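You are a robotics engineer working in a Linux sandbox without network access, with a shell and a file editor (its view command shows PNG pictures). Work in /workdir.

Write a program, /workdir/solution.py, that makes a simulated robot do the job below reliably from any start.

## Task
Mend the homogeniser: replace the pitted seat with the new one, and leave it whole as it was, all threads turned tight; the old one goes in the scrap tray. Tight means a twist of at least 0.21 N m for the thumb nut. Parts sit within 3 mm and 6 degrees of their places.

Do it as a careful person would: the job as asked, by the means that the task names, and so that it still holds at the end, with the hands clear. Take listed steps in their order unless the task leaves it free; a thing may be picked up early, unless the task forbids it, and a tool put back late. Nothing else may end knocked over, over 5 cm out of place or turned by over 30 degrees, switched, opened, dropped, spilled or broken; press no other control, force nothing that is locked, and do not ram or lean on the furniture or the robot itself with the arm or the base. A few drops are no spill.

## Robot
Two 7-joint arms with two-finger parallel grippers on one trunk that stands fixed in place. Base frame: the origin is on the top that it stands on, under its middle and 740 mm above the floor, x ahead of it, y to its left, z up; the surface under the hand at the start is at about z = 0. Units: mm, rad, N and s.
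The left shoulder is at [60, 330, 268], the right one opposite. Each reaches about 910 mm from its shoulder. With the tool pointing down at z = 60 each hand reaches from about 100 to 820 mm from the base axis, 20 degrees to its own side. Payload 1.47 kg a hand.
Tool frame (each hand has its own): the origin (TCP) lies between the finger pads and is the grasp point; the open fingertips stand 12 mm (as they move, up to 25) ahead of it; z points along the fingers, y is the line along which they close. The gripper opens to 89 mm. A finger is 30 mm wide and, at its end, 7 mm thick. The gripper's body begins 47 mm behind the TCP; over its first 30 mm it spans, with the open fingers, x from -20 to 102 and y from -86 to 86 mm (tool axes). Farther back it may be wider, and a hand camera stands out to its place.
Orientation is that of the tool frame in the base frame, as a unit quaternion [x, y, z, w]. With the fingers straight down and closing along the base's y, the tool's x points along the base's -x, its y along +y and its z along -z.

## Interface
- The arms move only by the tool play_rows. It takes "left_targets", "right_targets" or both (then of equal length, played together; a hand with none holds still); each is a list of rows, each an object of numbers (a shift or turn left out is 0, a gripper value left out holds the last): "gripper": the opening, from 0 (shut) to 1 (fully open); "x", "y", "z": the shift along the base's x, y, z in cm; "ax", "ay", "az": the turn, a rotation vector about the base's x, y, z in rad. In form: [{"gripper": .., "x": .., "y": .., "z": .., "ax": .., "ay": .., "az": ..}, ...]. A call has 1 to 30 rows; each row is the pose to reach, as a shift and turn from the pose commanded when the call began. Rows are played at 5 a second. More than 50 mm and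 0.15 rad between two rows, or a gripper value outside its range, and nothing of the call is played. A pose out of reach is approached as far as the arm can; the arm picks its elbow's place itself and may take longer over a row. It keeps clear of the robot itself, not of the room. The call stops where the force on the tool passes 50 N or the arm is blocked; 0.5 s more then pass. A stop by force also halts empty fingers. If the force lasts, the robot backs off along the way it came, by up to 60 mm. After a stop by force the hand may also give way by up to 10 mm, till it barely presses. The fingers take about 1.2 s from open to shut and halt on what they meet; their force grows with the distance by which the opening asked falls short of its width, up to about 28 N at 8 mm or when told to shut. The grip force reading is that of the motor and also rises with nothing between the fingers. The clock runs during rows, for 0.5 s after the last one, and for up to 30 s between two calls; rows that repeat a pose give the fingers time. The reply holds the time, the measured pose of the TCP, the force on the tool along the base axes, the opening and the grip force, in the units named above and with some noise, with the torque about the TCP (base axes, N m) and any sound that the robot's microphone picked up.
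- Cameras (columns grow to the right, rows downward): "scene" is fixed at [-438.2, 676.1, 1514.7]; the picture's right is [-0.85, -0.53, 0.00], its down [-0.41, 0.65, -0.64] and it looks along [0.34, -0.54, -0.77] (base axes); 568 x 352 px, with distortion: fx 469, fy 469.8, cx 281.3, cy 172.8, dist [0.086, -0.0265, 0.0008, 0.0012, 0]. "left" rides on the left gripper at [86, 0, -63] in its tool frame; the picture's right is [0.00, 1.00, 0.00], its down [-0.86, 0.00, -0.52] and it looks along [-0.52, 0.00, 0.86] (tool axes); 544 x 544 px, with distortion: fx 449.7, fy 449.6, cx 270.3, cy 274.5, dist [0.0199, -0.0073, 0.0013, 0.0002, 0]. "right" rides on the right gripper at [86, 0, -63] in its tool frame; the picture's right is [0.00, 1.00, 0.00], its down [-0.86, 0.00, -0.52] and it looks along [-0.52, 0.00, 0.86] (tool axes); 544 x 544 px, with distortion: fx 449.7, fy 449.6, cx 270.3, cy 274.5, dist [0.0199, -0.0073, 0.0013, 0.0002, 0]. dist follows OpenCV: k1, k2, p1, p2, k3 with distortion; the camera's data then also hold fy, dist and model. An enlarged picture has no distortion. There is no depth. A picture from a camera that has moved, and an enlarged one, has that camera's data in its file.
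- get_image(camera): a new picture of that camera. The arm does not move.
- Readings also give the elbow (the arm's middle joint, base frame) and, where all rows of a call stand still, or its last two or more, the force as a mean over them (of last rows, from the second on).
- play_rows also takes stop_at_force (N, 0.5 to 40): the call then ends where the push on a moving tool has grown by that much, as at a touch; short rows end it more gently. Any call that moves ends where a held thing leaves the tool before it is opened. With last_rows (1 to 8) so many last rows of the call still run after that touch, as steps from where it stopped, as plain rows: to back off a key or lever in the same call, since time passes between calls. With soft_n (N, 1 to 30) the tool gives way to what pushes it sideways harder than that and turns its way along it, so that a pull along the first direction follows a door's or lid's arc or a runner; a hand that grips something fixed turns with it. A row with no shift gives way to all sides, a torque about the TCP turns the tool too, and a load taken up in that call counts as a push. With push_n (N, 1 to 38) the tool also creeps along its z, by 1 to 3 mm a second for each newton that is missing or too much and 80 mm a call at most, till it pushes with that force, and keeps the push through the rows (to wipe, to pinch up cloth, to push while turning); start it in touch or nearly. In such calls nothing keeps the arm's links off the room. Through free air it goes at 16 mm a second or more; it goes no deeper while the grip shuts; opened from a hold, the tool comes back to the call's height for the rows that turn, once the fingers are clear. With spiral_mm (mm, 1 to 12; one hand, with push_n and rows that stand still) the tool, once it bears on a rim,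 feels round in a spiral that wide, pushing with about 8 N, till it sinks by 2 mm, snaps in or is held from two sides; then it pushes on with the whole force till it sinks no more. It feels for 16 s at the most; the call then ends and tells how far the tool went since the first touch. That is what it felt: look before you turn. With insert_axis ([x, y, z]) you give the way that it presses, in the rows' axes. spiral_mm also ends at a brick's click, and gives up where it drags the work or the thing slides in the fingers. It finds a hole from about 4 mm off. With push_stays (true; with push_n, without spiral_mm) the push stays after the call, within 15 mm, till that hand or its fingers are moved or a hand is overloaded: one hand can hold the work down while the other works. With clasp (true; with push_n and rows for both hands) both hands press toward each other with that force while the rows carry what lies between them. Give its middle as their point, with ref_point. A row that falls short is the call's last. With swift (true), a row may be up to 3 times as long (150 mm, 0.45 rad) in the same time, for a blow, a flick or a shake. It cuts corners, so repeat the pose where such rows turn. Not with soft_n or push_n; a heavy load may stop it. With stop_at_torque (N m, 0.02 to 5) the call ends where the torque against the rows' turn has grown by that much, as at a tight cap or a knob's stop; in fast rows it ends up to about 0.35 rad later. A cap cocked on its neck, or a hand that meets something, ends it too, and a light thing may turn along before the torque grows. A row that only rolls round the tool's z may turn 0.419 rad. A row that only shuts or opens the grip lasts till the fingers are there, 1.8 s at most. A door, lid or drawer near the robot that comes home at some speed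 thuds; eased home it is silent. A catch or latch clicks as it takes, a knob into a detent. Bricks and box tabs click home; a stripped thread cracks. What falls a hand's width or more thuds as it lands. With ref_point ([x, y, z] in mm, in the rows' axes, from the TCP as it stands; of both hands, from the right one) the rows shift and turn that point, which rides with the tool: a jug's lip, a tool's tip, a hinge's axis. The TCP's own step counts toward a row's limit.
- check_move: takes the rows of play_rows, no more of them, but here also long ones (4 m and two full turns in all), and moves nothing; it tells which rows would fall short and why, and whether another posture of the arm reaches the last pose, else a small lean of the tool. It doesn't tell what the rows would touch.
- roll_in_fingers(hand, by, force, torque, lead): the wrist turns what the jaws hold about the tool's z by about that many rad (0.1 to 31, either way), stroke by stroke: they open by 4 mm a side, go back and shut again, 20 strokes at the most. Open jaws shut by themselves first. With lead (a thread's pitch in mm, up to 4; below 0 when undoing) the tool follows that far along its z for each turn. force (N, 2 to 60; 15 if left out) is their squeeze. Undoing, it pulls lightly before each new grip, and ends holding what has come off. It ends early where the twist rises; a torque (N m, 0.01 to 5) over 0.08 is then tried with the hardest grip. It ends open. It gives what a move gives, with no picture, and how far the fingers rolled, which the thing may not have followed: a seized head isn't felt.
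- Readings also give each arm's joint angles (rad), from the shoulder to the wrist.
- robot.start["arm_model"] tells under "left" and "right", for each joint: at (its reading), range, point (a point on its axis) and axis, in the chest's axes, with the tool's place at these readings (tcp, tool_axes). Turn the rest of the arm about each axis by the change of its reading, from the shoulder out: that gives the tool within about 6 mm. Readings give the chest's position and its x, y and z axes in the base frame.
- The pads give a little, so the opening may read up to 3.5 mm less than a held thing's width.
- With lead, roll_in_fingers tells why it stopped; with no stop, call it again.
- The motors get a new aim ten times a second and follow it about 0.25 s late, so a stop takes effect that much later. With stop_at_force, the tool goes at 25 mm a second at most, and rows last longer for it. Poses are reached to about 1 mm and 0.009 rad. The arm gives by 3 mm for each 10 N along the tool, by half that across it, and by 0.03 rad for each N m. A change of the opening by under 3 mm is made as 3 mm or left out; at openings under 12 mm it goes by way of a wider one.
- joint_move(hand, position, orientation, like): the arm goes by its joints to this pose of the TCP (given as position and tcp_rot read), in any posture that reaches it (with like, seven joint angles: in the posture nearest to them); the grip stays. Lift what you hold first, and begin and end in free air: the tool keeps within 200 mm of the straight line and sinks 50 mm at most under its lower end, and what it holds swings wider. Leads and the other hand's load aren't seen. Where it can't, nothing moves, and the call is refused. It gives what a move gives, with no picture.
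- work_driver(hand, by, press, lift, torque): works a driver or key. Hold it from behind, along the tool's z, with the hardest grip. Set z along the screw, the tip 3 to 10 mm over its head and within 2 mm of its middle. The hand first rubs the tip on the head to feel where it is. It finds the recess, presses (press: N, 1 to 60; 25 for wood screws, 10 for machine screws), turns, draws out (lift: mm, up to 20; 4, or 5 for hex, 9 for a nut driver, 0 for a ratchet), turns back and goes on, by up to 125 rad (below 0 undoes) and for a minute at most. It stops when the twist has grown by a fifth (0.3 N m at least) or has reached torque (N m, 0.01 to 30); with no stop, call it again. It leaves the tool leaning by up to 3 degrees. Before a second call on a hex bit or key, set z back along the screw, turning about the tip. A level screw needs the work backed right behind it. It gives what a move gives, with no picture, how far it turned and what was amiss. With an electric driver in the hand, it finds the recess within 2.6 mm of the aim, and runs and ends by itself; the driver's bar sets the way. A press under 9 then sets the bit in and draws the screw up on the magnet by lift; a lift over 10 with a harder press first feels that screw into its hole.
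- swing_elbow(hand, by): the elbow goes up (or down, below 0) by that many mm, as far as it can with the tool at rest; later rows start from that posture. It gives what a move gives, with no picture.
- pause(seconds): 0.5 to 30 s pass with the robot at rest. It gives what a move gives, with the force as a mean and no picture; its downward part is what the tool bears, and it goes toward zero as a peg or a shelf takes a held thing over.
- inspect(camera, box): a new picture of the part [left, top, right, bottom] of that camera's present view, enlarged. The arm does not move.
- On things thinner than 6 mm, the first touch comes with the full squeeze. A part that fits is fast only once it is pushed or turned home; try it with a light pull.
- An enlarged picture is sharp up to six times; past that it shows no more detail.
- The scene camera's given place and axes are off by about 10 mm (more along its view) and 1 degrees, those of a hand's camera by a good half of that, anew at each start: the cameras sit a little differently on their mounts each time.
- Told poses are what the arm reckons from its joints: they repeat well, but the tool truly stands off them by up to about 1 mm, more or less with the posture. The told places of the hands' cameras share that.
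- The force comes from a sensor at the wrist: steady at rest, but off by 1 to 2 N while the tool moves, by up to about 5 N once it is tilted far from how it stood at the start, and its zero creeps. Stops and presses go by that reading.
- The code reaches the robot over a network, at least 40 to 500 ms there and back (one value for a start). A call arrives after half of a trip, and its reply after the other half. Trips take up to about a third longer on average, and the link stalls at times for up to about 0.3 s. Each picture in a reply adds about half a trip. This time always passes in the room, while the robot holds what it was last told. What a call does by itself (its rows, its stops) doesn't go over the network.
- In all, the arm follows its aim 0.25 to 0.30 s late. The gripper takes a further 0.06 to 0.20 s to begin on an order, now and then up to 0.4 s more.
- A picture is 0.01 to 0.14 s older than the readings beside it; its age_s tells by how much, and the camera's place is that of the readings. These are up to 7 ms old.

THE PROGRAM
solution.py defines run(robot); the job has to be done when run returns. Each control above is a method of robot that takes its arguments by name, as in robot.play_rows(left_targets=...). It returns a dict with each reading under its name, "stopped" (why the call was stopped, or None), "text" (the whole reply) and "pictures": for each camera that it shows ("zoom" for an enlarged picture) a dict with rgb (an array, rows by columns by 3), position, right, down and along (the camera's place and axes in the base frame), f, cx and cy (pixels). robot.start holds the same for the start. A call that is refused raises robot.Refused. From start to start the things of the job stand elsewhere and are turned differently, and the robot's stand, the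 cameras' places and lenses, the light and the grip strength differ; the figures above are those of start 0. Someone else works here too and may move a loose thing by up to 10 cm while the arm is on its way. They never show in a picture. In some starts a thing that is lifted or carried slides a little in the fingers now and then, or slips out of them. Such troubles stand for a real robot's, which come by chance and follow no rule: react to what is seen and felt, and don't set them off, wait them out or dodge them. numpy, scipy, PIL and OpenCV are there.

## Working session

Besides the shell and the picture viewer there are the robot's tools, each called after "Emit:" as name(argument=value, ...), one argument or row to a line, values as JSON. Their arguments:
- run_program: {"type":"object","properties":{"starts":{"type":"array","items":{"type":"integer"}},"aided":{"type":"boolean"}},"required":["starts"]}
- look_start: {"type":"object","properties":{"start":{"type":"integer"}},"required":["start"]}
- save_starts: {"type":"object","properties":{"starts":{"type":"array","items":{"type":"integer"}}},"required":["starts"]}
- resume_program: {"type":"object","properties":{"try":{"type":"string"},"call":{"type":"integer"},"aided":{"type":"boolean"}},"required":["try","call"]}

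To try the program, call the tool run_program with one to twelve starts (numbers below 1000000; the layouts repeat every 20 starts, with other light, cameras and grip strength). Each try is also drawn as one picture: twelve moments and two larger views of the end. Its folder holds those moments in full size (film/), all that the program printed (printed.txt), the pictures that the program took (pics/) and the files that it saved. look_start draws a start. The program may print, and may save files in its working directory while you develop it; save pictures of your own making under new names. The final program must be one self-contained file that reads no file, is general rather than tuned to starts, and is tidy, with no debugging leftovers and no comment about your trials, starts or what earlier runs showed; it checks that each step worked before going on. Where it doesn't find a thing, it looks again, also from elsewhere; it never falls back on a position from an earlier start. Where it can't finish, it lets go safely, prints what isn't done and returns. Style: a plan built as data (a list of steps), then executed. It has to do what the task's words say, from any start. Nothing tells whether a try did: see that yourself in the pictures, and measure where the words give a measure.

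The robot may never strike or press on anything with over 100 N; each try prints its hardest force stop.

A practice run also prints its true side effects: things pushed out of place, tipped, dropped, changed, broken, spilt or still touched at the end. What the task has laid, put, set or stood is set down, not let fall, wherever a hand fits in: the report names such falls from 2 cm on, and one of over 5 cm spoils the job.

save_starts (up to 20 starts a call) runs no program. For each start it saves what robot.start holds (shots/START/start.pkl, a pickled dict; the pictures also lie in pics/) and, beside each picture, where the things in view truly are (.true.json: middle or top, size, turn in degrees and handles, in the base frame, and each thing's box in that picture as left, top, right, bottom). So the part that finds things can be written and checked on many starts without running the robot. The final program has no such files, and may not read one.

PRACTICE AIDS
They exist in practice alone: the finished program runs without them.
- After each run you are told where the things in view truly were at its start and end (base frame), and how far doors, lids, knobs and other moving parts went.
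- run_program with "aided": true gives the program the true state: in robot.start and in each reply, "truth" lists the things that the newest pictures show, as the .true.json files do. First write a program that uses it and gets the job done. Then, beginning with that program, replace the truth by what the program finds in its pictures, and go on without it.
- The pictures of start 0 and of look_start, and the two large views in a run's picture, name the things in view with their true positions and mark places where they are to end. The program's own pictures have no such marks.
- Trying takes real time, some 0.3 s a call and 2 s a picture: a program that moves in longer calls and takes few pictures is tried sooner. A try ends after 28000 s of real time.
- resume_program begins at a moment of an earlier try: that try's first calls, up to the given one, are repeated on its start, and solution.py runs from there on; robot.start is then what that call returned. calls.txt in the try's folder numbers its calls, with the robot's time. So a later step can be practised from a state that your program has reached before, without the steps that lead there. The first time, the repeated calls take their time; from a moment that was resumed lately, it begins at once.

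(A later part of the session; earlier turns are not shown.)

Emit:
run_program(
  starts=[100,101,102,103,104,105,106,107,108,109],
)

```text
start 100: the program ran to its end; ended at 1108 s after 573 calls; force stops 0; side effects: none; picture: runs/050_start100/film.png
truly, at the start (base frame, mm): homogeniser block middle [173.0, -30.0, 61.0], turned -128.0 degrees; new seat middle [293.0, 216.0, 13.0], turned -95.0 degrees; valve guide middle [173.0, -30.0, 44.0], turned -128.0 degrees; valve plunger middle [173.0, -30.0, 77.0], turned -128.0 degrees; valve spring middle [173.0, -30.0, 82.0], turned -129.0 degrees; yoke middle [173.0, -30.0, 100.0], turned -128.0 degrees; thumb nut middle [198.0, 1.0, 114.0], turned -128.0 degrees; thumb nut middle [148.0, -62.0, 114.0], turned -128.0 degrees; leaflet middle [481.0, -296.0, 133.0], turned -94.0 degrees; wipes pack middle [585.0, -670.0, 38.0], turned -90.0 degrees; scrap tray middle [295.0, -658.0, 9.0], turned -81.0 degrees
truly, at the end (base frame, mm): homogeniser block middle [173.0, -31.0, 61.0], turned -128.0 degrees; new seat middle [173.0, -31.0, 33.0], turned 172.0 degrees; valve guide middle [173.0, -30.0, 44.0], turned -128.0 degrees; valve plunger middle [173.0, -30.0, 77.0], turned -128.0 degrees; valve spring middle [173.0, -30.0, 82.0], turned -128.0 degrees; yoke middle [174.0, -31.0, 100.0], turned -128.0 degrees; thumb nut middle [198.0, 0.0, 114.0], turned 83.0 degrees; thumb nut middle [148.0, -62.0, 114.0], turned 60.0 degrees; pitted seat middle [296.0, -659.0, 13.0], turned 129.0 degrees; scrap top [295.0, -658.0, 4.0], turned -81.0 degrees; scrap tray middle [295.0, -658.0, 9.0], turned -81.0 degrees; wipes pack middle [585.0, -670.0, 38.0], turned -90.0 degrees
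The homogeniser is mended.

start 101: the program ran to its end; ended at 1052 s after 566 calls; force stops 0; side effects: none; picture: runs/050_start101/film.png
truly, at the start (base frame, mm): homogeniser block middle [298.0, -115.0, 61.0], turned -74.0 degrees; new seat middle [348.0, 299.0, 13.0], turned -88.0 degrees; valve guide middle [298.0, -115.0, 44.0], turned -74.0 degrees; valve plunger middle [298.0, -115.0, 77.0], turned -74.0 degrees; valve spring middle [298.0, -115.0, 82.0], turned -74.0 degrees; yoke middle [298.0, -115.0, 100.0], turned -73.0 degrees; thumb nut middle [287.0, -77.0, 114.0], turned -74.0 degrees; thumb nut middle [309.0, -154.0, 114.0], turned -74.0 degrees; scrap top [330.0, -428.0, 4.0], turned -103.0 degrees; leaflet middle [521.0, -72.0, 133.0], turned -83.0 degrees; scrap tray middle [330.0, -428.0, 9.0], turned -103.0 degrees; wipes pack middle [635.0, -520.0, 38.0], turned -90.0 degrees
truly, at the end (base frame, mm): homogeniser block middle [298.0, -115.0, 61.0], turned -74.0 degrees; new seat middle [298.0, -116.0, 33.0], turned -164.0 degrees; valve guide middle [298.0, -115.0, 44.0], turned -74.0 degrees; valve plunger middle [298.0, -115.0, 77.0], turned -74.0 degrees; valve spring middle [299.0, -115.0, 82.0], turned -74.0 degrees; yoke middle [297.0, -115.0, 100.0], turned -74.0 degrees; thumb nut middle [287.0, -77.0, 114.0], turned 158.0 degrees; thumb nut middle [309.0, -154.0, 114.0], turned 155.0 degrees; pitted seat middle [332.0, -429.0, 13.0], turned 167.0 degrees; scrap top [330.0, -428.0, 4.0], turned -103.0 degrees; scrap tray middle [330.0, -428.0, 9.0], turned -103.0 degrees
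The homogeniser is mended.

start 102: the program ran to its end; ended at 1091 s after 607 calls; force stops 0; side effects: none; picture: runs/050_start102/film.png
truly, at the start (base frame, mm): homogeniser block middle [289.0, -150.0, 61.0], turned -115.0 degrees; valve guide middle [289.0, -150.0, 44.0], turned -115.0 degrees; valve plunger middle [289.0, -150.0, 77.0], turned -115.0 degrees; valve spring middle [289.0, -150.0, 82.0], turned -115.0 degrees; yoke middle [289.0, -150.0, 100.0], turned -115.0 degrees; thumb nut middle [306.0, -114.0, 114.0], turned -115.0 degrees; thumb nut middle [272.0, -186.0, 114.0], turned -115.0 degrees; scrap top [328.0, -466.0, 4.0], turned -99.0 degrees; scrap tray middle [328.0, -466.0, 9.0], turned -99.0 degrees; wipes pack middle [585.0, -570.0, 38.0], turned -90.0 degrees; leaflet middle [505.0, -133.0, 133.0], turned -89.0 degrees
truly, at the end (base frame, mm): homogeniser block middle [289.0, -150.0, 61.0], turned -115.0 degrees; new seat middle [289.0, -149.0, 33.0], turned 155.0 degrees; valve guide middle [288.0, -150.0, 44.0], turned -115.0 degrees; valve plunger middle [289.0, -150.0, 77.0], turned -113.0 degrees; valve spring middle [290.0, -150.0, 82.0], turned -94.0 degrees; yoke middle [289.0, -149.0, 100.0], turned -115.0 degrees; thumb nut middle [306.0, -114.0, 114.0], turned 107.0 degrees; thumb nut middle [272.0, -186.0, 114.0], turned 2.0 degrees; pitted seat middle [330.0, -467.0, 13.0], turned 134.0 degrees; scrap top [328.0, -466.0, 4.0], turned -99.0 degrees; scrap tray middle [328.0, -466.0, 9.0], turned -99.0 degrees; wipes pack middle [585.0, -570.0, 38.0], turned -90.0 degrees
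scrap pitted seat: the pitted seat slipped out of the fingers
fit guide: the guide slipped out of the fingers
The homogeniser is mended.

start 103: the program ran to its end; ended at 1072 s after 569 calls; force stops 0; side effects: none; picture: runs/050_start103/film.png
truly, at the start (base frame, mm): homogeniser block middle [334.0, -244.0, 61.0], turned -123.0 degrees; new seat middle [349.0, 235.0, 13.0], turned -88.0 degrees; valve guide middle [334.0, -244.0, 44.0], turned -123.0 degrees; valve plunger middle [334.0, -244.0, 77.0], turned -123.0 degrees; valve spring middle [334.0, -244.0, 82.0], turned -123.0 degrees; yoke middle [334.0, -244.0, 100.0], turned -123.0 degrees; thumb nut middle [356.0, -211.0, 114.0], turned -123.0 degrees; thumb nut middle [312.0, -277.0, 114.0], turned -123.0 degrees; scrap top [372.0, -533.0, 4.0], turned -64.0 degrees; leaflet middle [583.0, -127.0, 133.0], turned -98.0 degrees; scrap tray middle [372.0, -533.0, 9.0], turned -64.0 degrees; wipes pack middle [635.0, -620.0, 38.0], turned -90.0 degrees; spares tray middle [357.0, 235.0, 9.0], turned -88.0 degrees
truly, at the end (base frame, mm): homogeniser block middle [334.0, -244.0, 61.0], turned -123.0 degrees; valve guide middle [335.0, -244.0, 44.0], turned -123.0 degrees; valve plunger middle [335.0, -244.0, 77.0], turned -125.0 degrees; valve spring middle [336.0, -245.0, 82.0], turned -131.0 degrees; yoke middle [334.0, -243.0, 100.0], turned -123.0 degrees; thumb nut middle [356.0, -211.0, 114.0], turned 144.0 degrees; thumb nut middle [312.0, -277.0, 114.0], turned -13.0 degrees; pitted seat middle [373.0, -534.0, 13.0], turned 147.0 degrees; scrap top [372.0, -533.0, 4.0], turned -64.0 degrees; scrap tray middle [372.0, -533.0, 9.0], turned -64.0 degrees
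fit guide: the guide slipped out of the fingers
The homogeniser is mended.

start 104: the program ran to its end; ended at 1258 s after 574 calls; force stops 0; side effects: none; picture: runs/050_start104/film.png
truly, at the start (base frame, mm): homogeniser block middle [326.0, -195.0, 61.0], turned -59.0 degrees; new seat middle [348.0, 379.0, 13.0], turned -91.0 degrees; valve guide middle [326.0, -195.0, 44.0], turned -59.0 degrees; valve plunger middle [326.0, -195.0, 77.0], turned -59.0 degrees; valve spring middle [326.0, -195.0, 82.0], turned -59.0 degrees; yoke middle [326.0, -195.0, 100.0], turned -59.0 degrees; thumb nut middle [305.0, -161.0, 114.0], turned -59.0 degrees; thumb nut middle [347.0, -230.0, 114.0], turned -59.0 degrees; scrap top [376.0, -442.0, 4.0], turned -55.0 degrees; leaflet middle [552.0, 26.0, 133.0], turned -86.0 degrees; scrap tray middle [376.0, -442.0, 9.0], turned -55.0 degrees
truly, at the end (base frame, mm): homogeniser block middle [326.0, -195.0, 61.0], turned -59.0 degrees; new seat middle [326.0, -195.0, 33.0], turned -149.0 degrees; valve guide middle [326.0, -195.0, 44.0], turned -59.0 degrees; valve plunger middle [325.0, -195.0, 77.0], turned -59.0 degrees; valve spring middle [325.0, -195.0, 82.0], turned -59.0 degrees; yoke middle [326.0, -196.0, 100.0], turned -59.0 degrees; thumb nut middle [305.0, -161.0, 114.0], turned 176.0 degrees; thumb nut middle [347.0, -230.0, 114.0], turned -169.0 degrees; pitted seat middle [376.0, -442.0, 13.0], turned -31.0 degrees; scrap top [376.0, -442.0, 4.0], turned -55.0 degrees; scrap tray middle [376.0, -442.0, 9.0], turned -55.0 degrees
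The homogeniser is mended.

start 105: the program ran to its end; ended at 1064 s after 561 calls; force stops 0; side effects: none; picture: runs/050_start105/film.png
truly, at the start (base frame, mm): homogeniser block middle [184.0, 58.0, 61.0], turned -148.0 degrees; new seat middle [387.0, 200.0, 13.0], turned -108.0 degrees; valve guide middle [184.0, 58.0, 44.0], turned -148.0 degrees; valve plunger middle [184.0, 57.0, 77.0], turned -148.0 degrees; yoke middle [184.0, 57.0, 100.0], turned -147.0 degrees; thumb nut middle [218.0, 79.0, 114.0], turned -148.0 degrees; thumb nut middle [150.0, 36.0, 114.0], turned -148.0 degrees; scrap top [334.0, -519.0, 4.0], turned -59.0 degrees; leaflet middle [589.0, -225.0, 133.0], turned -87.0 degrees; spares tray middle [394.0, 198.0, 9.0], turned -108.0 degrees; scrap tray middle [334.0, -519.0, 9.0], turned -59.0 degrees
truly, at the end (base frame, mm): homogeniser block middle [184.0, 57.0, 61.0], turned -148.0 degrees; valve guide middle [185.0, 58.0, 44.0], turned -147.0 degrees; valve plunger middle [185.0, 58.0, 77.0], turned -147.0 degrees; valve spring middle [185.0, 58.0, 82.0], turned -148.0 degrees; yoke middle [185.0, 57.0, 100.0], turned -148.0 degrees; thumb nut middle [218.0, 79.0, 114.0], turned 71.0 degrees; thumb nut middle [150.0, 36.0, 114.0], turned -128.0 degrees; pitted seat middle [335.0, -520.0, 13.0], turned 151.0 degrees; scrap top [334.0, -519.0, 4.0], turned -59.0 degrees; scrap tray middle [334.0, -519.0, 9.0], turned -59.0 degrees
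The homogeniser is mended.

start 106: the program ran to its end; ended at 1200 s after 616 calls; force stops 0; side effects: none; picture: runs/050_start106/film.png
truly, at the start (base frame, mm): homogeniser block middle [223.0, -121.0, 61.0], turned -91.0 degrees; new seat middle [331.0, 217.0, 13.0], turned -93.0 degrees; valve guide middle [223.0, -121.0, 44.0], turned -91.0 degrees; valve plunger middle [223.0, -121.0, 77.0], turned -91.0 degrees; yoke middle [223.0, -121.0, 100.0], turned -91.0 degrees; thumb nut middle [224.0, -81.0, 114.0], turned -91.0 degrees; thumb nut middle [222.0, -161.0, 114.0], turned -91.0 degrees; leaflet middle [496.0, -107.0, 133.0], turned -94.0 degrees; wipes pack middle [585.0, -620.0, 38.0], turned -90.0 degrees; scrap tray middle [272.0, -617.0, 9.0], turned -109.0 degrees; spares tray middle [339.0, 217.0, 9.0], turned -93.0 degrees
truly, at the end (base frame, mm): homogeniser block middle [223.0, -121.0, 61.0], turned -91.0 degrees; new seat middle [223.0, -121.0, 33.0], turned -151.0 degrees; valve guide middle [223.0, -121.0, 44.0], turned -91.0 degrees; valve plunger middle [223.0, -121.0, 77.0], turned -90.0 degrees; yoke middle [222.0, -121.0, 100.0], turned -91.0 degrees; thumb nut middle [224.0, -81.0, 114.0], turned 168.0 degrees; thumb nut middle [222.0, -161.0, 114.0], turned -36.0 degrees; pitted seat middle [274.0, -618.0, 13.0], turned 131.0 degrees; scrap top [273.0, -618.0, 4.0], turned -109.0 degrees; scrap tray middle [273.0, -618.0, 9.0], turned -109.0 degrees; wipes pack middle [585.0, -620.0, 38.0], turned -90.0 degrees
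fit yoke: the fingers missed the yoke
The homogeniser is mended.

start 107: the program ran to its end; ended at 1266 s after 572 calls; force stops 0; side effects: none; picture: runs/050_start107/film.png
truly, at the start (base frame, mm): homogeniser block middle [336.0, -179.0, 61.0], turned -136.0 degrees; new seat middle [373.0, 222.0, 13.0], turned -91.0 degrees; valve guide middle [336.0, -179.0, 44.0], turned -136.0 degrees; valve plunger middle [337.0, -179.0, 77.0], turned -136.0 degrees; valve spring middle [337.0, -179.0, 82.0], turned -136.0 degrees; yoke middle [337.0, -179.0, 100.0], turned -136.0 degrees; thumb nut middle [365.0, -151.0, 114.0], turned -136.0 degrees; thumb nut middle [308.0, -207.0, 114.0], turned -136.0 degrees; scrap top [347.0, -598.0, 4.0], turned -123.0 degrees; scrap tray middle [347.0, -598.0, 9.0], turned -123.0 degrees; leaflet middle [598.0, -262.0, 133.0], turned -89.0 degrees; wipes pack middle [635.0, -670.0, 38.0], turned -90.0 degrees
truly, at the end (base frame, mm): homogeniser block middle [336.0, -179.0, 61.0], turned -136.0 degrees; new seat middle [336.0, -179.0, 33.0], turned 165.0 degrees; valve guide middle [336.0, -179.0, 44.0], turned -136.0 degrees; valve plunger middle [336.0, -180.0, 77.0], turned -136.0 degrees; valve spring middle [336.0, -180.0, 82.0], turned -136.0 degrees; yoke middle [336.0, -180.0, 100.0], turned -136.0 degrees; thumb nut middle [365.0, -151.0, 114.0], turned 87.0 degrees; thumb nut middle [307.0, -207.0, 114.0], turned -2.0 degrees; pitted seat middle [347.0, -602.0, 13.0], turned 153.0 degrees; scrap top [347.0, -598.0, 4.0], turned -123.0 degrees; scrap tray middle [347.0, -598.0, 9.0], turned -123.0 degrees
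The homogeniser is mended.

start 108: the program ran to its end; ended at 1134 s after 560 calls; force stops 0; side effects: none; picture: runs/050_start108/film.png
truly, at the start (base frame, mm): homogeniser block middle [324.0, 252.0, 61.0], turned -95.0 degrees; new seat middle [372.0, 560.0, 13.0], turned -92.0 degrees; valve guide middle [324.0, 252.0, 44.0], turned -95.0 degrees; valve plunger middle [324.0, 252.0, 77.0], turned -95.0 degrees; valve spring middle [325.0, 252.0, 82.0], turned -95.0 degrees; yoke middle [325.0, 252.0, 100.0], turned -95.0 degrees; thumb nut middle [328.0, 292.0, 114.0], turned -95.0 degrees; thumb nut middle [321.0, 212.0, 114.0], turned -95.0 degrees; spares tray middle [380.0, 559.0, 9.0], turned -92.0 degrees; leaflet middle [555.0, 217.0, 133.0], turned -87.0 degrees; glove pack middle [635.0, 620.0, 38.0], turned -90.0 degrees
truly, at the end (base frame, mm): homogeniser block middle [324.0, 252.0, 61.0], turned -95.0 degrees; valve guide middle [325.0, 251.0, 44.0], turned -95.0 degrees; valve plunger middle [325.0, 252.0, 77.0], turned -95.0 degrees; valve spring middle [325.0, 251.0, 82.0], turned -95.0 degrees; yoke middle [324.0, 252.0, 100.0], turned -94.0 degrees; thumb nut middle [328.0, 291.0, 114.0], turned -42.0 degrees; thumb nut middle [321.0, 212.0, 114.0], turned 176.0 degrees; spares tray middle [380.0, 559.0, 9.0], turned -92.0 degrees; folded blue t-shirt middle [149.0, -712.0, 29.0], turned -89.0 degrees; folded blue t-shirt middle [156.0, -709.0, 9.0], turned -91.0 degrees
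The homogeniser is mended.

start 109: the program ran to its end; ended at 1106 s after 568 calls; force stops 0; side effects: none; picture: runs/050_start109/film.png
truly, at the start (base frame, mm): homogeniser block middle [256.0, -240.0, 61.0], turned -93.0 degrees; new seat middle [312.0, 272.0, 13.0], turned -90.0 degrees; valve guide middle [256.0, -240.0, 44.0], turned -93.0 degrees; valve plunger middle [256.0, -240.0, 77.0], turned -93.0 degrees; yoke middle [256.0, -240.0, 100.0], turned -92.0 degrees; thumb nut middle [258.0, -200.0, 114.0], turned -93.0 degrees; thumb nut middle [254.0, -280.0, 114.0], turned -93.0 degrees; leaflet middle [503.0, -150.0, 133.0], turned -110.0 degrees; scrap tray middle [283.0, -561.0, 9.0], turned -106.0 degrees; wipes pack middle [585.0, -620.0, 38.0], turned -90.0 degrees
truly, at the end (base frame, mm): homogeniser block middle [256.0, -240.0, 61.0], turned -93.0 degrees; new seat middle [256.0, -240.0, 33.0], turned 177.0 degrees; valve guide middle [256.0, -239.0, 44.0], turned -93.0 degrees; valve plunger middle [257.0, -239.0, 77.0], turned -93.0 degrees; valve spring middle [257.0, -239.0, 82.0], turned -93.0 degrees; yoke middle [256.0, -240.0, 100.0], turned -93.0 degrees; thumb nut middle [258.0, -200.0, 114.0], turned -16.0 degrees; thumb nut middle [254.0, -280.0, 114.0], turned 121.0 degrees; pitted seat middle [283.0, -562.0, 13.0], turned 134.0 degrees; scrap top [283.0, -562.0, 4.0], turned -106.0 degrees; scrap tray middle [283.0, -562.0, 9.0], turned -106.0 degrees; wipes pack middle [585.0, -620.0, 38.0], turned -90.0 degrees
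fit yoke: the fingers missed the yoke
The homogeniser is mended.
```

```bash
cd /workdir; for s in 100 101 102 103 104 105 106 107 108 109; do echo == $s; cat runs/050_start$s/printed.txt; done; ls runs/050_start106; head -5 runs/050_start106/calls.txt | cut -c1-300; wc runs/050_start106/calls.txt
```

```text
== 100
The homogeniser is mended.
== 101
The homogeniser is mended.
== 102
scrap pitted seat: the pitted seat slipped out of the fingers
fit guide: the guide slipped out of the fingers
The homogeniser is mended.
== 103
fit guide: the guide slipped out of the fingers
The homogeniser is mended.
== 104
The homogeniser is mended.
== 105
The homogeniser is mended.
== 106
fit yoke: the fingers missed the yoke
The homogeniser is mended.
== 107
The homogeniser is mended.
== 108
The homogeniser is mended.
== 109
fit yoke: the fingers missed the yoke
The homogeniser is mended.
calls.txt
film
film.png
pics
printed.txt
solution.py
1 0.2 s check_move
2 6.8 s play_rows
3 8.1 s play_rows
4 8.3 s check_move
5 15.0 s play_rows
  616  2464 13634 runs/050_start106/calls.txt
```

View /workdir/runs/050_start108/film.png

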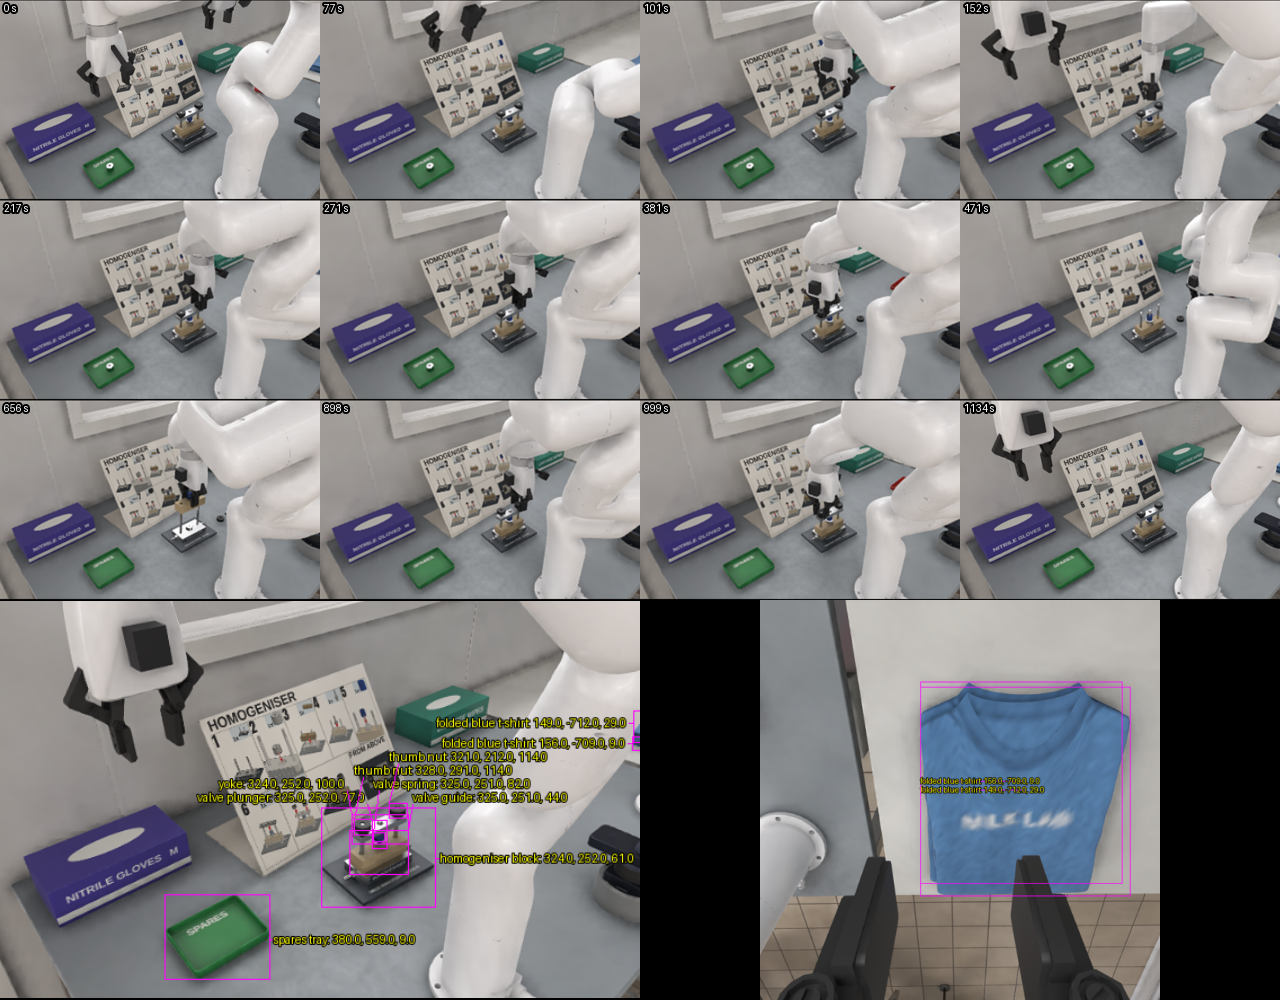

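```bash
cd /workdir; ls runs/050_start108/pics | head -8; ls runs/050_start108/pics/*.png | wc -l; cat mont.py; ls runs/050_start106/pics/*.png | wc -l; ls runs/050_start109/pics/*.png | wc -l
```

```text
000_left.json
000_left.png
000_right.json
000_right.png
000_scene.json
000_scene.png
009_right.json
009_right.png
62
import sys
from PIL import Image
def mont(files,out,cols=2,rot=0,scale=1):
    ims=[Image.open(f).convert('RGB').rotate(rot) for f in files]
    if scale!=1: ims=[i.resize((int(i.width*scale),int(i.height*scale)),Image.LANCZOS) for i in ims]
    w=max(i.width for i in ims);h=max(i.height for i in ims)
    W=Image.new('RGB',(w*cols,h*((len(ims)+cols-1)//cols)))
    for k,i in enumerate(ims): W.paste(i,((k%cols)*w,(k//cols)*h))
    W.save(out)
if __name__=='__main__':
    mont(sys.argv[5:],sys.argv[1],int(sys.argv[2]),int(sys.argv[3]),float(sys.argv[4]))
69
64
```

```bash
cd /workdir; cat > dev/sheet.py <<'E'
import sys,glob,os
from PIL import Image, ImageDraw
def sheet(items,out,cols,size):
    W=Image.new('RGB',(size*cols,size*((len(items)+cols-1)//cols)))
    for k,(f,lab) in enumerate(items):
        i=Image.open(f).convert('RGB').resize((size,size),Image.LANCZOS); d=ImageDraw.Draw(i); d.rectangle((0,0,110,12),fill='black'); d.text((2,0),lab,fill='yellow'); W.paste(i,((k%cols)*size,(k//cols)*size))
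    W.save(out)
if __name__=='__main__':
    items=[]
    for spec in sys.argv[4:]:
        run,a,b=spec.split(':'); fs=sorted(f for f in glob.glob(f'runs/{run}/pics/*.png') if '000_' not in f)
        items+=[(f,run[-3:]+' '+os.path.basename(f)[:-4]) for f in fs[int(a):int(b)]]
    sheet(items,sys.argv[1],int(sys.argv[2]),int(sys.argv[3]))
E
python3 dev/sheet.py /tmp/a.png 6 260 050_start106:34:52 050_start109:34:46; python3 dev/sheet.py /tmp/b.png 6 260 050_start108:26:38 050_start103:28:40 050_start105:28:40
```

```text
(no output)
```

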